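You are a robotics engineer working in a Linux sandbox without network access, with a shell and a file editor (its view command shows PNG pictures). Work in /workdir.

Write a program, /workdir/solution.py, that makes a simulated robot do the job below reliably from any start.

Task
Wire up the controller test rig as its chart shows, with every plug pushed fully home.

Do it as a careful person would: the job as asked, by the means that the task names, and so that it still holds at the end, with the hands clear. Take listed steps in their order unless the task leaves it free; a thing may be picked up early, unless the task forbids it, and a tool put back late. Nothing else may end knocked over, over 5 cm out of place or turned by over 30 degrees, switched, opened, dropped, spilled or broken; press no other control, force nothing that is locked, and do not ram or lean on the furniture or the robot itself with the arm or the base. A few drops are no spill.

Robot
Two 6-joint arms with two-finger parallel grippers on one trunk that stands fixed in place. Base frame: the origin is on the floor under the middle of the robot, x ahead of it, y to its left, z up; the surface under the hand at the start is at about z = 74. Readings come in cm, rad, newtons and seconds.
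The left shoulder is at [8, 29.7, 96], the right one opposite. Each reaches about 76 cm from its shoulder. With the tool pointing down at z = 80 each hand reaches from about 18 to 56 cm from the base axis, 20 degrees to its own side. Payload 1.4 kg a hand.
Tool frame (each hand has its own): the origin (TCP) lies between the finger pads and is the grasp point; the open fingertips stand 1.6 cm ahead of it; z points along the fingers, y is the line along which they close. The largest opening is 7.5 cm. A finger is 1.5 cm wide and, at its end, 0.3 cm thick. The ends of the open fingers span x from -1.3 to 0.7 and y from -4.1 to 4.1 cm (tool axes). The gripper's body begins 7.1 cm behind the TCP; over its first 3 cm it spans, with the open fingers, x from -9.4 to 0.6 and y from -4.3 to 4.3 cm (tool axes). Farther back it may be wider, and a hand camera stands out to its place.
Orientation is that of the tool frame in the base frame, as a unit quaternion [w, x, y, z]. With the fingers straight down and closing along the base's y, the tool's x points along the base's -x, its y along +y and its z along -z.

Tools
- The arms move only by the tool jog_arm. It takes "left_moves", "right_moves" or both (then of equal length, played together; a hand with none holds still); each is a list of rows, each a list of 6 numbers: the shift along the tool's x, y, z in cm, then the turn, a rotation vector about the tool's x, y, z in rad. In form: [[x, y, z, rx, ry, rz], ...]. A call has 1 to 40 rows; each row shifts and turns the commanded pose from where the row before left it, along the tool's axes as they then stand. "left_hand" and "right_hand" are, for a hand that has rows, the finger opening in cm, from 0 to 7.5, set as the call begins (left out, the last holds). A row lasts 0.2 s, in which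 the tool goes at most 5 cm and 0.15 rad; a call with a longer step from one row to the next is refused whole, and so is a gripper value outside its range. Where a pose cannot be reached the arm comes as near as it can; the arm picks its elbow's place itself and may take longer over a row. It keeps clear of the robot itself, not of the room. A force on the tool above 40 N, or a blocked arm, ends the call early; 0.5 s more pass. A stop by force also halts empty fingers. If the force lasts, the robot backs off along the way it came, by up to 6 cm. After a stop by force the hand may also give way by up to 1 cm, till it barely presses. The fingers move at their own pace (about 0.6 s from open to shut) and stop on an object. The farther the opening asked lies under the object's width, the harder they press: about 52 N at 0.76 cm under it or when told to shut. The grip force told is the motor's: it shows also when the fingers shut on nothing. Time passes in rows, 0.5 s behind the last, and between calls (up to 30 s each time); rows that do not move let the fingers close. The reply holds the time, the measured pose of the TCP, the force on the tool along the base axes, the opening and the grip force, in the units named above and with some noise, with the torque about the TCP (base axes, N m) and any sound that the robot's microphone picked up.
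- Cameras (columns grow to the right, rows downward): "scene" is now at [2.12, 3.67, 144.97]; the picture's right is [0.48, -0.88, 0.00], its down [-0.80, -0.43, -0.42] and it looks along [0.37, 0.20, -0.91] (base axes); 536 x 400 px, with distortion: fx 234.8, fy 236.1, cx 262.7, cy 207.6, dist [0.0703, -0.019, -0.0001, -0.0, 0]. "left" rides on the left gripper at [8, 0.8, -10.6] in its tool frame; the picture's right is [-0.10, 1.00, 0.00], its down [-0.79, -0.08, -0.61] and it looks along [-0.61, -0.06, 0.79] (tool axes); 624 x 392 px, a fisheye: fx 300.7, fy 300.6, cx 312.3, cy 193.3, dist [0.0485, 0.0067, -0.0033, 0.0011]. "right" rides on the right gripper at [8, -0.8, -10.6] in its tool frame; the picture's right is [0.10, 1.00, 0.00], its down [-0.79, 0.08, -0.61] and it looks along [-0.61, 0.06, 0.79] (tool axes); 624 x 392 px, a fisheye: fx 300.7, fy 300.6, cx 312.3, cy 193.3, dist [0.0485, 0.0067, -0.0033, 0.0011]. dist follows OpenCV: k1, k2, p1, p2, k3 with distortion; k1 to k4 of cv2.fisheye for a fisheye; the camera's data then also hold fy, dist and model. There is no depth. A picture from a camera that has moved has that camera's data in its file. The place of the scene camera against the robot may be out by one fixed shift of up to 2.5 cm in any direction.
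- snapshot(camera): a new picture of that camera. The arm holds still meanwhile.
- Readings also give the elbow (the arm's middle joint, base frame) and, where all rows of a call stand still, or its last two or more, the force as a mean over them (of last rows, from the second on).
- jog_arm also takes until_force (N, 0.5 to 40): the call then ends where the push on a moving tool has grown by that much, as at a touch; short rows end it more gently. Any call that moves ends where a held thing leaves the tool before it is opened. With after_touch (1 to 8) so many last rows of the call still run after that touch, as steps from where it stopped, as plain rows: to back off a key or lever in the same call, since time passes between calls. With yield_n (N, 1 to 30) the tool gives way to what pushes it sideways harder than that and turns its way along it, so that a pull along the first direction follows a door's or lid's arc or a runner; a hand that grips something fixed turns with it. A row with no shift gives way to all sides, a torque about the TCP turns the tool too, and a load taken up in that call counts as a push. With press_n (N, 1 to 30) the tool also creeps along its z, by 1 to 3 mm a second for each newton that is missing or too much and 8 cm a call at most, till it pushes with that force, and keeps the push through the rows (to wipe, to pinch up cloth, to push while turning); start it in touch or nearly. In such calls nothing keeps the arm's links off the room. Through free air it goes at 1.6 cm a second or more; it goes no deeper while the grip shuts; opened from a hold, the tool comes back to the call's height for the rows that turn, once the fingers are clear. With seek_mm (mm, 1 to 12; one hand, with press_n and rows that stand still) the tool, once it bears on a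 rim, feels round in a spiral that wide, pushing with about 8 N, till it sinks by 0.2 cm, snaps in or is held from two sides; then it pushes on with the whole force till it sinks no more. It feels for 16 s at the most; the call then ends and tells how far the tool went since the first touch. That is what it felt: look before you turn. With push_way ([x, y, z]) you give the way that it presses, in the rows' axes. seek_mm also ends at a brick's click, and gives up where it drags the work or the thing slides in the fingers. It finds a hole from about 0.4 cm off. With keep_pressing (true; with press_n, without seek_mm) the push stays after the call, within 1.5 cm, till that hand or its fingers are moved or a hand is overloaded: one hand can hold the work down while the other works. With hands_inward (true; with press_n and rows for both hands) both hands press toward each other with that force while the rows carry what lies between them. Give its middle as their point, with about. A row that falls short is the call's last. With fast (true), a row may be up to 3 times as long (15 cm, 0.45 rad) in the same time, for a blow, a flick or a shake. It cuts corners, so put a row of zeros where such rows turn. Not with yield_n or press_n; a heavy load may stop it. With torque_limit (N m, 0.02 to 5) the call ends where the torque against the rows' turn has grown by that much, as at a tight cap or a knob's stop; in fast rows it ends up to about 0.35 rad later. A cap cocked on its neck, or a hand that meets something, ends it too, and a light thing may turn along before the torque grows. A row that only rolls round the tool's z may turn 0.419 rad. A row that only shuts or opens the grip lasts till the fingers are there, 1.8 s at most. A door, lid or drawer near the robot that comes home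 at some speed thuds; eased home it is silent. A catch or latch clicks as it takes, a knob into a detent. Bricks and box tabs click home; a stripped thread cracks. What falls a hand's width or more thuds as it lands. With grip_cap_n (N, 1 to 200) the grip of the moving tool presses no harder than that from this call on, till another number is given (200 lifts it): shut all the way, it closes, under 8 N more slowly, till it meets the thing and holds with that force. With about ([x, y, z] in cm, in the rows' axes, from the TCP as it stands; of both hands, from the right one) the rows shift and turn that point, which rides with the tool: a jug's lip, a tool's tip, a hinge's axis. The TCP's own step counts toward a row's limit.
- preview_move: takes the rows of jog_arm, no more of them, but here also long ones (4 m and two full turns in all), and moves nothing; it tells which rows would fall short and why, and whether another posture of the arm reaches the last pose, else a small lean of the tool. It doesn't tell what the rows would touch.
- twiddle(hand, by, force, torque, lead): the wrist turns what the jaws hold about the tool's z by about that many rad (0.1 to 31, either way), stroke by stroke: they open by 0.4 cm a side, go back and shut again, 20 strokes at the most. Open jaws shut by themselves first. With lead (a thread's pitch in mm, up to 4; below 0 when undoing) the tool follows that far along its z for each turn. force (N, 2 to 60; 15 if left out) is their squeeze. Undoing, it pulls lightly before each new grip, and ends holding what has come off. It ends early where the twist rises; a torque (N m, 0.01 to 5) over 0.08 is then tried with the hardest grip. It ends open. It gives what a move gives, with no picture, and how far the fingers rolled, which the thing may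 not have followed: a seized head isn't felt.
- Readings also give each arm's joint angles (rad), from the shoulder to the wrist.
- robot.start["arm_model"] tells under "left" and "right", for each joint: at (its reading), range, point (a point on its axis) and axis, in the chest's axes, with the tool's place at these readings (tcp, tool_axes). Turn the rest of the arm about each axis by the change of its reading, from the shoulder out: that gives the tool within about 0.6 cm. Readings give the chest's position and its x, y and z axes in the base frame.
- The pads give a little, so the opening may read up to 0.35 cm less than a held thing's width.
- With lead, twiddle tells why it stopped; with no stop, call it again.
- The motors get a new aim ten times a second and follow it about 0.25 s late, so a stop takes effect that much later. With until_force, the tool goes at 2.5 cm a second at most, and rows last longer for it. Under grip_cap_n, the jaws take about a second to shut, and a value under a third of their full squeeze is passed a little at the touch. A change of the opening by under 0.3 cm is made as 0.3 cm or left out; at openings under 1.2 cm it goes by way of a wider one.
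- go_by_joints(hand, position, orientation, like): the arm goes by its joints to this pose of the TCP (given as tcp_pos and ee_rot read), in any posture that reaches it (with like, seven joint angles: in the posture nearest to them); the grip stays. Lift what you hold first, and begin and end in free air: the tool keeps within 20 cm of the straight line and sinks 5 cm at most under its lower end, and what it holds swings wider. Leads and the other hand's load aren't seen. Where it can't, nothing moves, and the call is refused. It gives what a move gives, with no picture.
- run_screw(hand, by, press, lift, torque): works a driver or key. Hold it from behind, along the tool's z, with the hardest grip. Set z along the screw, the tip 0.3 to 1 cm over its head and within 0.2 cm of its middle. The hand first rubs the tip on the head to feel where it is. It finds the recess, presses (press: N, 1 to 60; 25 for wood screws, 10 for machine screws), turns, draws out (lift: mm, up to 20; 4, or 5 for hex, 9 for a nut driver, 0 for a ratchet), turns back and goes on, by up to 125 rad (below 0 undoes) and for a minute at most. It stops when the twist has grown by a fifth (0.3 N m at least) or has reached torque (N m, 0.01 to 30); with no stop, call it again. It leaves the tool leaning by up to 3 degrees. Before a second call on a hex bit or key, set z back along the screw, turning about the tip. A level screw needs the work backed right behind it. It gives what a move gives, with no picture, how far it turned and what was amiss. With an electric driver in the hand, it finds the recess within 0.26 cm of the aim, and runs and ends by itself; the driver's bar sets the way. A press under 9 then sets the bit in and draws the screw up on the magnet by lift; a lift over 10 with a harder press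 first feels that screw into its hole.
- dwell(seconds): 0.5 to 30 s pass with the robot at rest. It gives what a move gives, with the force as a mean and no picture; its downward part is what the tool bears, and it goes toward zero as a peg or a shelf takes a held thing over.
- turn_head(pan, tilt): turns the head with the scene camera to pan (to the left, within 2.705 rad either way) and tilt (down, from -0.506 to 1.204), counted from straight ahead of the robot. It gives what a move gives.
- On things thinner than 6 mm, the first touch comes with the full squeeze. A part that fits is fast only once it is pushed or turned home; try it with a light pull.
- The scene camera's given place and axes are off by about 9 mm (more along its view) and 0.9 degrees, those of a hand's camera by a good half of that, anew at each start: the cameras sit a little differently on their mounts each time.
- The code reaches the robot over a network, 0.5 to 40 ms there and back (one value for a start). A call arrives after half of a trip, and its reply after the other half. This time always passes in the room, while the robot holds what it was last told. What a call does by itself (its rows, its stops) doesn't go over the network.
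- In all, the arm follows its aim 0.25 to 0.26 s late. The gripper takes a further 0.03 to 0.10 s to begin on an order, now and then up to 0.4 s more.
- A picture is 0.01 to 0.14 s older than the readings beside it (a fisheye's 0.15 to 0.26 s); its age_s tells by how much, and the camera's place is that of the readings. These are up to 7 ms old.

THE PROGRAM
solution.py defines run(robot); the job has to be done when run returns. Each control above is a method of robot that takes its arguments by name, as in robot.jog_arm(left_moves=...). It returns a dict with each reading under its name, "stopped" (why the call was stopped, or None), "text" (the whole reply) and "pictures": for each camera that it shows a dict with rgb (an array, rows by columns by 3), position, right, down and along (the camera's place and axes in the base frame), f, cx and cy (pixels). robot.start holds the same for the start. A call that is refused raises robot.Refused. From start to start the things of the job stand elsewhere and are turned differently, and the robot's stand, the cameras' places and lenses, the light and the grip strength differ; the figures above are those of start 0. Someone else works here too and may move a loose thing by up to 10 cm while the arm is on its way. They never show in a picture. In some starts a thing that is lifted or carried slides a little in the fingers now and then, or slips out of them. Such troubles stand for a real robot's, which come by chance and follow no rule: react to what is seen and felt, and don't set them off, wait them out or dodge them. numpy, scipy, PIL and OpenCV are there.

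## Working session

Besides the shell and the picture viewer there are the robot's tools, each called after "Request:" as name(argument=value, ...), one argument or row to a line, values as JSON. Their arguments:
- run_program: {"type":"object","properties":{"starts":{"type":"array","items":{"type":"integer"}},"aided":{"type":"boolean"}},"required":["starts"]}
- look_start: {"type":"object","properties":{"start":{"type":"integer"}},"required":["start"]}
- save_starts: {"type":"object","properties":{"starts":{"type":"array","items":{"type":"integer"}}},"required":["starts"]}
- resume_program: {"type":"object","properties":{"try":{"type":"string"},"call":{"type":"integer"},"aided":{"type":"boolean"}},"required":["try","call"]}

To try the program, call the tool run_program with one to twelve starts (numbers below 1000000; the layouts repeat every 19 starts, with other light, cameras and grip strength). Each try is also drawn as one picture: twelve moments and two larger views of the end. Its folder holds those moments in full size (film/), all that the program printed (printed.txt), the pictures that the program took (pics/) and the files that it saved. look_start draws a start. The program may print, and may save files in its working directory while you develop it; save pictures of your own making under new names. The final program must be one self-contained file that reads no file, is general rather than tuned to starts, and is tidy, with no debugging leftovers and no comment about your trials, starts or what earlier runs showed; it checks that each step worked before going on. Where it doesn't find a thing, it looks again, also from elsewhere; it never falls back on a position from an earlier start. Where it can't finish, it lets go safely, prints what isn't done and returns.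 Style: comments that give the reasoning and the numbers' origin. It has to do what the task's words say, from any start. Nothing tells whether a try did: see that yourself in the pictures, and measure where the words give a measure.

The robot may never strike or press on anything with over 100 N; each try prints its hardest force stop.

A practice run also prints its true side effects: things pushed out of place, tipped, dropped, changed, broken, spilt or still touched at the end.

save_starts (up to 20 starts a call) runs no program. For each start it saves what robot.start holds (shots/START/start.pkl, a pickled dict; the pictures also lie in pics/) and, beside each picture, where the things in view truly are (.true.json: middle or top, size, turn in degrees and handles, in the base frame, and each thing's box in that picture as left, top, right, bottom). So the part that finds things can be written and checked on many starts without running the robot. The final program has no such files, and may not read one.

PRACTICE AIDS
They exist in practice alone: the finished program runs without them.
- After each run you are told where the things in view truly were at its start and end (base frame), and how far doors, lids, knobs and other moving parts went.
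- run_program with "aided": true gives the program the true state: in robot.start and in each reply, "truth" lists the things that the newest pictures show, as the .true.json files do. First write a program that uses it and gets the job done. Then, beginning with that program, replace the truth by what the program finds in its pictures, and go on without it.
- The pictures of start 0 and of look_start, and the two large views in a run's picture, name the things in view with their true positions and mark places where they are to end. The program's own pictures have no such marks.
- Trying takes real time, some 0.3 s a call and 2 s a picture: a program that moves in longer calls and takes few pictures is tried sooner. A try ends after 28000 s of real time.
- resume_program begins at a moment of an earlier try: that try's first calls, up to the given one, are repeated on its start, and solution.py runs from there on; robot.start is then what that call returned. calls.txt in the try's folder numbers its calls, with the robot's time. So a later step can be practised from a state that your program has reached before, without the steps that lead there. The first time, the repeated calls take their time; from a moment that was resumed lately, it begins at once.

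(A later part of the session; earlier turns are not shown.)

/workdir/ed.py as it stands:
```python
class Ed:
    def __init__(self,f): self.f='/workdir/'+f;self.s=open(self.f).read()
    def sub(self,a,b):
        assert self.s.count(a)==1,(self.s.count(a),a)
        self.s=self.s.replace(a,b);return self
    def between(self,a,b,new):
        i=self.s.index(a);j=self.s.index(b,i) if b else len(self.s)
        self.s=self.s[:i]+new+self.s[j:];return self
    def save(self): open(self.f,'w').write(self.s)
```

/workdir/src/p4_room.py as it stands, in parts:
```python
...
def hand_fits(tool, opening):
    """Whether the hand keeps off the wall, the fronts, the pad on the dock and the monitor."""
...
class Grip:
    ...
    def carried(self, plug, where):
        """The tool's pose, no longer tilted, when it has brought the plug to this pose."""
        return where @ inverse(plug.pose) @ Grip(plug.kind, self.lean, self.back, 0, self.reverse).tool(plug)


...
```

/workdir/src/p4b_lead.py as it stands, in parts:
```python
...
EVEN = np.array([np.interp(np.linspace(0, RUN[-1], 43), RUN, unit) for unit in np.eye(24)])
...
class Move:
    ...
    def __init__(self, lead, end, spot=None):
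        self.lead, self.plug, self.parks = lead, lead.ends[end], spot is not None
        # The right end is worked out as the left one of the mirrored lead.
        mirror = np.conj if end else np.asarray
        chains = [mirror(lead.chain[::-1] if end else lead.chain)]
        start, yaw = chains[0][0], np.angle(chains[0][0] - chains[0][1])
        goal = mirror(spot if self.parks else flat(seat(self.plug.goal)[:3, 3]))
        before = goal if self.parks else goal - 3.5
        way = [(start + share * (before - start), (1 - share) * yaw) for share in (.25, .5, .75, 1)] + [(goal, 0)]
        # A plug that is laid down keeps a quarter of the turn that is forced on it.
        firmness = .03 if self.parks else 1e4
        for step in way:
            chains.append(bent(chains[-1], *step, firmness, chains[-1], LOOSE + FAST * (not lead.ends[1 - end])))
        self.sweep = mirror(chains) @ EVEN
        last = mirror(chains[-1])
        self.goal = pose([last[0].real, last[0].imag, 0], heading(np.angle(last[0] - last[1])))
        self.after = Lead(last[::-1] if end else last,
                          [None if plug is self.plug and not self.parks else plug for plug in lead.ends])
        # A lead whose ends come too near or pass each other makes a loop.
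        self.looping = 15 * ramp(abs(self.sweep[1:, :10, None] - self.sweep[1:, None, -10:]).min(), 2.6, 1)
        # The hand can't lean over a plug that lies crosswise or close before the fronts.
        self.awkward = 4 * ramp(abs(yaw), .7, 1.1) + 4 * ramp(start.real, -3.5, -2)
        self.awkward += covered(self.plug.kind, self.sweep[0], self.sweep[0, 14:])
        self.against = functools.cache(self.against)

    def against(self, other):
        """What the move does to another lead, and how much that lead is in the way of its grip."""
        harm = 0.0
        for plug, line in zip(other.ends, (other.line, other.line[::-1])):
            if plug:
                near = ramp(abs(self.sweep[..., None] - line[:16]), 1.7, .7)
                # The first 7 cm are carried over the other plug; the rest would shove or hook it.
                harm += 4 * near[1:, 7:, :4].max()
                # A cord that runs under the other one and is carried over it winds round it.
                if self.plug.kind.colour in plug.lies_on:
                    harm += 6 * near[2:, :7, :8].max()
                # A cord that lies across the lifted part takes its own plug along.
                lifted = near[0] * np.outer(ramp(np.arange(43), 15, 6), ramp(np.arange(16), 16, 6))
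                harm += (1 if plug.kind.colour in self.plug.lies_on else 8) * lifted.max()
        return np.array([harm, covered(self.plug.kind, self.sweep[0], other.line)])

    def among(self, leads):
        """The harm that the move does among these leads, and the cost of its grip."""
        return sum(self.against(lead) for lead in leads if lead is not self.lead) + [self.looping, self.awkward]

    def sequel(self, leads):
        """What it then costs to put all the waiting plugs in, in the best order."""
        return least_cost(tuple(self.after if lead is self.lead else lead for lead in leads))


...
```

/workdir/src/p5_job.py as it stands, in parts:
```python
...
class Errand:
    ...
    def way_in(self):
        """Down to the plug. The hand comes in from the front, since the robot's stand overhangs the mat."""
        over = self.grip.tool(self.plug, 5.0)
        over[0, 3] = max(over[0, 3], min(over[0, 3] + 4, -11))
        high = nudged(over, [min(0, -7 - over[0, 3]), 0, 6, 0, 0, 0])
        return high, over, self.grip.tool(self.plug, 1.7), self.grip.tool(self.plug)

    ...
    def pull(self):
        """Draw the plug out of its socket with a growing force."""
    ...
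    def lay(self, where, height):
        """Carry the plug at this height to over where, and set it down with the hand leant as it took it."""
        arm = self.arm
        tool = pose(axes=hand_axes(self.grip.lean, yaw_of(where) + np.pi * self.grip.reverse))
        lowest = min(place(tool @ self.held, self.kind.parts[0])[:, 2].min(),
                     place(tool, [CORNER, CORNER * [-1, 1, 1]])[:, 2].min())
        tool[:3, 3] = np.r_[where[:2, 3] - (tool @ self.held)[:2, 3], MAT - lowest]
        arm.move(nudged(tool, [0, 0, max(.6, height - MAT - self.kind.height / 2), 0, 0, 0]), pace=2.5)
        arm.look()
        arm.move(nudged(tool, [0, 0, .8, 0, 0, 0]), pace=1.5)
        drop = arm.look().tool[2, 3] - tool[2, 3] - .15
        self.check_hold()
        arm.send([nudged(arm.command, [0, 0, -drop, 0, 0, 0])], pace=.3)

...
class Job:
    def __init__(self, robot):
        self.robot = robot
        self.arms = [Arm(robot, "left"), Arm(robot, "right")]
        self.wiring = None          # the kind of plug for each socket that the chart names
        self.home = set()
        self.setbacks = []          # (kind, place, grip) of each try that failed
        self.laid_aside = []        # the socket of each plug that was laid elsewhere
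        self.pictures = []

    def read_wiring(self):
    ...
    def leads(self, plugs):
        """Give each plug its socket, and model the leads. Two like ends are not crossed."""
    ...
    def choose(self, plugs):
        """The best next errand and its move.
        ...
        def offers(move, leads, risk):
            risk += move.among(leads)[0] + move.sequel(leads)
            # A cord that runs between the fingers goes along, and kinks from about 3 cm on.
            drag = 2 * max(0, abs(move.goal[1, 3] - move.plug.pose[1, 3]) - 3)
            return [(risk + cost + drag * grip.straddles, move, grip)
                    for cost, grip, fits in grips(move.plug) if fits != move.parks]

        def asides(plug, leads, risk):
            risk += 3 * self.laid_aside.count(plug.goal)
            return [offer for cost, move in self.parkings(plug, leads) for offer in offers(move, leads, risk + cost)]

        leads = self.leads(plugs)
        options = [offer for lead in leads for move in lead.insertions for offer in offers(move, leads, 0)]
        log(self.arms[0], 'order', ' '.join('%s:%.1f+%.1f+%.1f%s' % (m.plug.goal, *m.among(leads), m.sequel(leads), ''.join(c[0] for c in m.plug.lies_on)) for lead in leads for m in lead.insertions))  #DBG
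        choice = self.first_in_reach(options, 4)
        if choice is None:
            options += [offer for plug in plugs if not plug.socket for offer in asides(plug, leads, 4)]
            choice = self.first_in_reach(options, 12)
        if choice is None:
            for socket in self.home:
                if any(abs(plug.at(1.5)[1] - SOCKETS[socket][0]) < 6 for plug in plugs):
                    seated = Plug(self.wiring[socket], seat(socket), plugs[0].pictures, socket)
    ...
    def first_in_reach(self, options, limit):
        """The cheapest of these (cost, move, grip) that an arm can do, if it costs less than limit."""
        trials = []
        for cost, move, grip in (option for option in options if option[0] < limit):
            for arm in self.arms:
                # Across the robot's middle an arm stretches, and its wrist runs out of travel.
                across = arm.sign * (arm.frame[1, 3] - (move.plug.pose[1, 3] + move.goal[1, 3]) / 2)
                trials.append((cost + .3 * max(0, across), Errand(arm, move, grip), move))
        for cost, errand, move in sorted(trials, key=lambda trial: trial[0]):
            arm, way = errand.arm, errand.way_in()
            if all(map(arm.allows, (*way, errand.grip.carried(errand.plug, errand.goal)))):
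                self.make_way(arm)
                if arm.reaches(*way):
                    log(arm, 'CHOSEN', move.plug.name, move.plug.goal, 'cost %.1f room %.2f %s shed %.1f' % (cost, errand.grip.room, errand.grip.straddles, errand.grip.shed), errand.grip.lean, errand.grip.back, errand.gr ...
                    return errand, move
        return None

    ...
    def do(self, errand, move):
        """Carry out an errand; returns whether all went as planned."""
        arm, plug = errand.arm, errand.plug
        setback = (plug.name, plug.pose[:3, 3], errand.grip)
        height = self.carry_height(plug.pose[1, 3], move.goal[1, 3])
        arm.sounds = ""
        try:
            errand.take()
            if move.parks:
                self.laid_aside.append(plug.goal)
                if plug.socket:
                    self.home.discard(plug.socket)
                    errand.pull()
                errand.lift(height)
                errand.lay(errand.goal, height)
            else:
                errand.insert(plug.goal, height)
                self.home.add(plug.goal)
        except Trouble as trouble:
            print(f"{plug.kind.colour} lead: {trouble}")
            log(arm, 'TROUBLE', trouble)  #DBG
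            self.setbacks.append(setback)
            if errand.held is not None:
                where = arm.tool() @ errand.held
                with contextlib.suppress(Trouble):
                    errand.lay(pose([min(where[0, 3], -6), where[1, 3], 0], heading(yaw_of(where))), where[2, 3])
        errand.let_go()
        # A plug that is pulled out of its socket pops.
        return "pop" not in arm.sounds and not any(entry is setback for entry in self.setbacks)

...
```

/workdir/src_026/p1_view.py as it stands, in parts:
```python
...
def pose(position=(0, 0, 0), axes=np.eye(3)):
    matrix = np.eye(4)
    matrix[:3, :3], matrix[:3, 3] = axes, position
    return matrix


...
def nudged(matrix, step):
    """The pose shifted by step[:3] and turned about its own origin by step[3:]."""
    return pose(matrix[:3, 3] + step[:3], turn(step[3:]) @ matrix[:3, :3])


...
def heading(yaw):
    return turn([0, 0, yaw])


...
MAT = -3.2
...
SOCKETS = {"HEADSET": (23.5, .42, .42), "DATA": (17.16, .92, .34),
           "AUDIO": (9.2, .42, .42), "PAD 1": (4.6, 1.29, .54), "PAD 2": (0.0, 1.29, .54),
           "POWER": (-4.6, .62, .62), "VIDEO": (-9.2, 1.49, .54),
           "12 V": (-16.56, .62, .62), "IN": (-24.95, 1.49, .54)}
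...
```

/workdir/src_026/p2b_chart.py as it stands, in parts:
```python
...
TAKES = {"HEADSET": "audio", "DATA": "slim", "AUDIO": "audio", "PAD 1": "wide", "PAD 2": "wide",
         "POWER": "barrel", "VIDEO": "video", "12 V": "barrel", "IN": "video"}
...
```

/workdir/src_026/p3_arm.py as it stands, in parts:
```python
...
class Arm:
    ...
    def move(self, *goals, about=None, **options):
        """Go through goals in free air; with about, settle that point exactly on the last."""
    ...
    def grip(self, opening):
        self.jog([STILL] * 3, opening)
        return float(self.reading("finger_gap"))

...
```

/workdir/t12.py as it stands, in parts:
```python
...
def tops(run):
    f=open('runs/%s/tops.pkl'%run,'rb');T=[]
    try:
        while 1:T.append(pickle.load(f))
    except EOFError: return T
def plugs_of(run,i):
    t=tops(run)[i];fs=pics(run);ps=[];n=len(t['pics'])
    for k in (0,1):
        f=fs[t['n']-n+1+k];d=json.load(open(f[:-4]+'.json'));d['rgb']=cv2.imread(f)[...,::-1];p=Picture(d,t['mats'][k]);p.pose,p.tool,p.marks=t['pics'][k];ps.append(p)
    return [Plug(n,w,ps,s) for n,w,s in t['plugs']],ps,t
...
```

```bash
cd /workdir; cp -r src src_027; cat > replan.py <<'E'
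from t12 import *
from multiprocessing import Pool
WIR={s:TAKES[s] for s in SOCKETS if s!='PAD 1'}
class J(Job):
    def __init__(s,t,ps):
        s.wiring=WIR;s.home=set(t['home']);s.setbacks=[];s.laid_aside=[];s.pulled=[];s.pictures=ps;s.arms=[None]
    def first_in_reach(s,options,limit):
        o=[o for o in options if o[0]<limit and hand_fits(o[2].carried(o[1].plug,o[1].goal),o[2].width+1.2)]
        return min(o,key=lambda o:o[0]) if o else None
def one(a):
    run,i=a
    try: P,ps,t=plugs_of(run,i)
    except Exception as e: return '%s %d ERR'%(run,i)
    if not P: return None
    j=J(t,ps);t0=time.time();c=j.choose(P);leads=j.leads(P)
    old=P[t['chosen']].goal if t['chosen'] is not None else None
    order=' '.join('%s:%.1f+%.1f+%.1f%s' % (m.plug.goal, *m.among(leads), m.sequel(leads), ''.join(c[0] for c in m.plug.lies_on)) for lead in leads for m in lead.insertions)
    new=None if c is None else c[1].plug.goal
    diff=new!=old or c[1].parks!=(t['spot'] is not None)
    if diff or VERB: return '%s %d old %s%s new %s%s cost %.1f (%.1fs)\n      %s'%(run,i,old,'' if t['spot'] is None else t['spot'][:2,3].round(1),new,c[1].goal[:2,3].round(1) if c and c[1].parks else '',c[0] if c else -1,time.time()-t0,order)
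VERB=os.environ.get('V')
if __name__=='__main__':
    jobs=[]
    for pre in sys.argv[1:]:
        for d in sorted(glob.glob('runs/%s*'%pre)):
            r=os.path.basename(d);jobs+=[(r,i) for i in range(len(tops(r)))]
    with Pool(2) as p:
        for s in p.imap(one,jobs):
            if s: print(s,flush=True)
E
python - <<'E'
from ed import Ed
Ed('src/p4b_lead.py').sub('''        self.sweep = mirror(chains) @ EVEN
''','''        # With the lines halfway between these steps too, no plug that is passed lies over 0.8 cm from one.
        self.sweep = np.repeat(mirror(chains) @ EVEN, 2, axis=0)
        self.sweep = (self.sweep[1:] + self.sweep[:-1]) / 2
''').sub('''abs(self.sweep[1:, :10, None] - self.sweep[1:, None, -10:])''','''abs(self.sweep[2:, :10, None] - self.sweep[2:, None, -10:])''').sub('near[1:, 7:, :4]','near[2:, 7:, :4]').sub('''harm += 6 * near[2:, :7, :8].max()''','''harm += 9 * near[3:, :7, :8].max()''').sub('''        self.goal = pose([last[0].real, last[0].imag, 0], heading(np.angle(last[0] - last[1])))
''','''        height = MAT + self.plug.kind.height / 2 if self.parks else 0
        self.goal = pose([last[0].real, last[0].imag, height], heading(np.angle(last[0] - last[1])))
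''').save()
E
OMP_NUM_THREADS=1 python replan.py 027_start47 027_start66 025 026_start3 026_start44 021 2>&1 | cut -c1-220
```

```text
027_start47 7 old AUDIO new DATA cost 9.9 (0.8s)
      AUDIO:10.9+2.3+0.0 DATA:0.3+5.0+9.7g
027_start66 5 ERR
027_start66 7 old AUDIO new DATA[-11.    7.8] cost 8.0 (0.7s)
      AUDIO:9.9+2.9+0.0 DATA:0.1+2.3+9.7g
027_start66 8 old None[-5.  11.6] new AUDIO[-5.  11.6] cost 14.0 (0.8s)
      DATA:0.0+10.0+0.0g
027_start66 9 old DATA[-5.  18.1] new AUDIO[-11.   17.6] cost 13.2 (0.7s)
      AUDIO:19.4+5.5+10.0 DATA:0.8+10.0+0.0g
025_start20 2 ERR
025_start21 8 old 12 V new IN cost 0.0 (0.1s)
      12 V:0.0+0.0+0.0 IN:0.0+0.0+0.0r
025_start22 0 old VIDEO[-11.  -19.7] new VIDEO cost 15.5 (4.1s)
      HEADSET:6.1+0.0+20.2 AUDIO:4.0+0.0+27.5 DATA:0.0+0.0+17.5 PAD 2:0.0+0.0+17.5 POWER:3.9+0.0+14.5 12 V:11.1+0.0+10.4 VIDEO:7.2+10.0+0.4 IN:0.0+0.0+17.6
025_start22 6 old 12 V new VIDEO cost 0.0 (0.2s)
      12 V:0.0+0.0+0.0 VIDEO:0.0+0.0+0.0 IN:0.0+0.0+0.0
025_start25 7 old 12 V new IN cost 0.0 (0.2s)
      12 V:0.0+0.0+0.0 IN:0.0+0.0+0.0r
025_start25 8 old 12 V new IN cost 0.0 (0.1s)
      12 V:0.0+0.0+0.0 IN:0.0+0.0+0.0r
025_start25 11 old 12 V[ -5.  -16.6] new 12 V cost 0.2 (0.1s)
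      12 V:0.0+0.0+0.0
025_start25 12 old 12 V[ -5.  -16.2] new 12 V cost 0.2 (0.1s)
      12 V:0.0+0.0+0.0
025_start25 14 old 12 V[ -5.  -16.6] new 12 V cost 0.2 (0.1s)
      12 V:0.0+0.0+0.0
025_start25 16 old 12 V[ -5.  -16.5] new 12 V cost 0.2 (0.1s)
      12 V:0.0+0.0+0.0
025_start25 18 old 12 V[ -5.  -16.6] new 12 V cost 0.2 (0.1s)
      12 V:0.0+0.0+0.0
025_start25 19 old 12 V[ -5.  -16.4] new 12 V cost 0.2 (0.1s)
      12 V:0.0+0.0+0.0
025_start25 21 old 12 V[ -5.  -16.7] new 12 V cost 0.2 (0.1s)
      12 V:0.0+0.0+0.0
025_start25 23 old 12 V[ -5.  -16.7] new 12 V cost 0.2 (0.2s)
      12 V:0.0+0.0+0.0
026_start31 3 old HEADSET new DATA cost 1.8 (0.4s)
      HEADSET:0.0+0.0+1.8 DATA:0.0+0.0+1.8g PAD 2:1.7+0.0+2.5 POWER:0.2+0.0+1.8yr 12 V:0.0+0.0+6.1r VIDEO:4.0+0.0+2.5 IN:0.0+0.7+7.5
026_start33 1 ERR
026_start33 2 ERR
026_start33 8 old POWER new 12 V[ -8.  -16.3] cost 6.0 (1.0s)
      PAD 2:0.5+0.0+1.0yr POWER:12.7+1.0+0.0 12 V:2.2+2.3+12.2b
026_start36 1 old IN new PAD 2 cost 0.0 (0.6s)
      HEADSET:0.0+0.0+11.5 AUDIO:4.0+0.0+10.1 DATA:4.0+0.0+7.7 PAD 2:0.0+2.3+0.0 POWER:4.0+0.0+4.0 12 V:0.0+0.0+0.1 VIDEO:4.0+0.0+0.9 IN:0.0+0.0+0.1
026_start36 2 old 12 V new PAD 2 cost 0.0 (0.4s)
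      HEADSET:0.0+0.0+11.1 AUDIO:4.0+0.0+10.0 DATA:4.0+0.0+7.6 PAD 2:0.0+2.3+0.0 POWER:4.0+0.0+4.0 12 V:0.0+0.0+0.0 VIDEO:4.0+0.0+5.8
026_start36 3 old POWER new PAD 2 cost 0.0 (0.3s)
      HEADSET:0.0+0.0+11.4 AUDIO:4.0+0.0+10.0 DATA:4.0+0.0+7.7 PAD 2:0.0+0.0+0.0 POWER:0.0+0.0+0.0b VIDEO:0.0+0.5+0.0
026_start36 4 old VIDEO new PAD 2 cost 0.0 (0.3s)
      HEADSET:0.0+0.0+11.4 AUDIO:4.0+0.0+10.0 DATA:4.0+0.0+7.7 PAD 2:0.0+0.0+0.0 VIDEO:0.0+0.0+0.0
026_start37 4 ERR
026_start37 5 ERR
026_start37 6 ERR
021_start19 0 old HEADSET new AUDIO[-8.  20.8] cost 9.3 (4.7s)
      HEADSET:0.0+0.0+9.6 AUDIO:4.2+0.0+6.5 DATA:4.0+0.2+9.1 PAD 2:2.3+0.0+17.5r POWER:28.0+0.0+29.6 12 V:8.0+0.0+22.9 VIDEO:0.0+0.0+10.8 IN:0.0+0.0+9.6
021_start19 8 ERR
021_start19 12 old AUDIO[-5.   6.4] new AUDIO cost 0.0 (0.1s)
      AUDIO:0.0+0.0+0.0
021_start24 1 old IN new DATA[-5.  16.4] cost 5.0 (4.4s)
      HEADSET:0.0+0.0+5.1 AUDIO:5.0+0.4+0.7 DATA:0.8+0.0+5.1g PAD 2:5.1+0.0+22.5 POWER:0.0+0.0+5.3 12 V:0.1+0.0+5.1 VIDEO:3.4+0.1+15.1 IN:0.0+0.0+5.1
021_start24 2 ERR
021_start24 5 old 12 V new DATA cost 0.5 (0.3s)
      DATA:0.0+0.0+0.5g PAD 2:4.0+0.0+10.5 POWER:0.0+0.0+1.4 12 V:0.0+0.0+0.5 VIDEO:1.0+0.0+10.0
021_start26 2 ERR
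021_start26 7 ERR
021_start26 8 ERR
021_start26 9 ERR
021_start29 1 ERR
021_start29 2 ERR
021_start29 4 ERR
021_start29 7 ERR
021_start30 1 old POWER new HEADSET cost 0.0 (0.4s)
      HEADSET:0.0+0.0+0.0 AUDIO:0.4+1.4+2.5 PAD 2:4.0+0.0+8.9g POWER:0.0+0.0+0.0 12 V:0.0+0.0+0.0 VIDEO:3.7+0.0+0.3 IN:0.0+0.0+0.0
021_start30 2 ERR
021_start30 6 ERR
021_start35 4 old PAD 2[-8.  -0.7] new PAD 2 cost 2.7 (0.3s)
      HEADSET:0.0+0.0+12.2 AUDIO:0.0+0.0+12.2 PAD 2:0.0+12.0+0.2gr VIDEO:1.5+0.0+18.2 IN:0.0+0.0+12.4y
021_start35 8 ERR
```

```bash
cd /workdir; python - <<'E'
from ed import Ed
Ed('src/p5_job.py').sub('''        tool[:3, 3] = np.r_[where[:2, 3] - (tool @ self.held)[:2, 3], MAT - lowest]
''','''        tool[:3, 3] = np.r_[where[:2, 3] - (tool @ self.held)[:2, 3], MAT - lowest]
        # An upright hand reaches 9 cm ahead, so it may have to keep farther from the devices.
        tools = (nudged(tool, [-back, 0, 0, 0, 0, 0]) for back in range(9))
        tool = next((drawn for drawn in tools if hand_fits(drawn, self.grip.width + 1.2)), tool)
''').sub('''        self.laid_aside = []        # the socket of each plug that was laid elsewhere
''','''        self.laid_aside = []        # the socket of each plug that was laid elsewhere
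        self.pulled = set()         # the sockets whose plugs were pulled out to make room
''').sub('''        options = [offer for lead in leads for move in lead.insertions for offer in offers(move, leads, 0)]
''','''        # A plug that came out to make room goes back in after the others.
        options = [offer for lead in leads for move in lead.insertions
                   for offer in offers(move, leads, 15 * (move.plug.goal in self.pulled and len(plugs) > 1))]
''').sub('''            arm, way = errand.arm, errand.way_in()
            if all(map(arm.allows, (*way, errand.grip.carried(errand.plug, errand.goal)))):
''','''            arm, way, end = errand.arm, errand.way_in(), errand.grip.carried(errand.plug, errand.goal)
            if hand_fits(end, errand.grip.width + 1.2) and all(map(arm.allows, (*way, end))):
''').sub('''                    self.home.discard(plug.socket)
                    errand.pull()
''','''                    self.home.discard(plug.socket)
                    self.pulled.add(plug.socket)
                    errand.pull()
''').save()
E
sed -i 's/s.pulled=\[\]/s.pulled=set()/' replan.py
./build.sh; for r in 34 36; do grep -B14 -A3 "TROUBLE" runs/026_start$r/log.txt | cut -c1-200; echo; done
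```

```text
1769 solution.py
518 l #143 watch 5 0.75 sh [-12.27  20.     0.36] rot [-0.01  0.39 63.48] c [-1.72 -0.04 -0.51]
520 l #144 look 8 [-1.04  4.07  1.96  0.11  0.23  0.19] [3.53 0.7 ]
520 l #144 watch 8 0.78 sh [-4.11 24.25  0.25] rot [ 0.49 -0.67  0.73] c [-1.73 -0.03 -0.48]
524 l #145 watch 7 0.83 sh [-2.98 23.42 -0.02] rot [ 0.25  0.89 -0.96] c [-1.73 -0.03 -0.48]
524 l #145 snag 0.0
527 l #146 watch 8 0.8 sh [-2.02 23.4  -0.07] rot [-0.02  0.42 -0.09] c [-1.72 -0.04 -0.5 ]
531 l #147 watch 8 0.78 sh [-1.98 23.43 -0.03] rot [ 0.06 -0.26 -0.  ] c [-1.73 -0.04 -0.49]
534 l #148 watch 8 0.66 sh [-1.51 23.47  0.09] rot [-0.44 -0.78 -0.19] c [-1.75 -0.04 -0.51]
537 l #149 watch 8 0.77 sh [-1.37 23.47  0.  ] rot [-0.08 -5.87 -0.16] c [-1.84 -0.04 -0.57]
537 l #149 push 2.5  [ 0.12 -0.03  0.16] trim [ 0.    0.05 -0.16] [-4.1 -0.9  1. ] None
540 l #150 watch 7 0.71 sh [-1.31 23.46 -0.09] rot [-0.   -7.55 -0.1 ] c [-1.94 -0.03 -0.61]
540 l #150 push 3  [ 0.17 -0.04  0.11] trim [ 0.    0.05 -0.23] [-2.4 -2.4 -4.1] None
544 l #151 watch 7 0.64 sh [-1.29 23.46 -0.14] rot [ -0.31 -11.16  -0.01] c [-1.99 -0.02 -0.57]
544 l #151 push 7  [ 0.18 -0.04  0.15] trim [ 0.    0.06 -0.16] [-8.1 -2.   3.8] None
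544 l #151 TROUBLE with this grip the hand would meet the rig
564 l #157 check HEADSET 0.0 [0. 0. 0.]
564 l #157 check AUDIO 1.0 [-0.03 -0.04  0.  ]
564 l #157 check DATA 0.0 [0. 0. 0.]

467 l #130 hover 0.8 [-0.01 -0.1   0.05]
469 l #131 refit 6 0.78 [ 0.07 -0.25 -0.69  0.26 -0.53 -0.31]
469 l #131 down [-0.11  0.08  0.14] [-0.6 -0.2  1.2]
470 l #131 gap 1.25 1.35
470 l #132 watch 7 0.79 sh [-11.39  10.79  -2.72] rot [-1.19  3.3  35.34] c [-1.89 -0.12 -0.38]
470 l #132 held [-1.89 -0.12 -0.38]
472 l #133 watch 9 0.84 sh [-8.99 10.94  0.13] rot [-0.75  2.27 35.75] c [-1.89 -0.13 -0.37]
474 l #134 watch 11 0.8 sh [-3.66 17.57 -0.02] rot [0.51 0.73 1.35] c [-1.89 -0.11 -0.35]
478 l #135 watch 11 0.77 sh [-1.77 17.11  0.12] rot [ 0.23 -0.48 -0.76] c [-1.89 -0.1  -0.35]
478 l #135 snag 0.0
482 l #136 watch 10 0.67 sh [-1.43 17.13  0.07] rot [ 0.23 -3.93 -0.27] c [-1.95 -0.11 -0.42]
485 l #137 watch 10 0.66 sh [-1.37 17.14  0.11] rot [ 0.28 -3.9  -0.3 ] c [-2.01 -0.11 -0.47]
489 l #138 watch 10 0.71 sh [-1.34 17.14  0.18] rot [-0.14 -2.22 -0.4 ] c [-2.05 -0.11 -0.49]
492 l #139 watch 10 0.73 sh [-1.24 17.13  0.14] rot [-0.06 -5.4  -0.  ] c [-2.18 -0.1  -0.55]
492 l #139 TROUBLE with this grip the hand would meet the rig
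513 l #145 check HEADSET 0.0 [0. 0. 0.]
513 l #145 check AUDIO 0.0 [0. 0. 0.]
513 l #145 check DATA 0.0 [0. 0. 0.]
```

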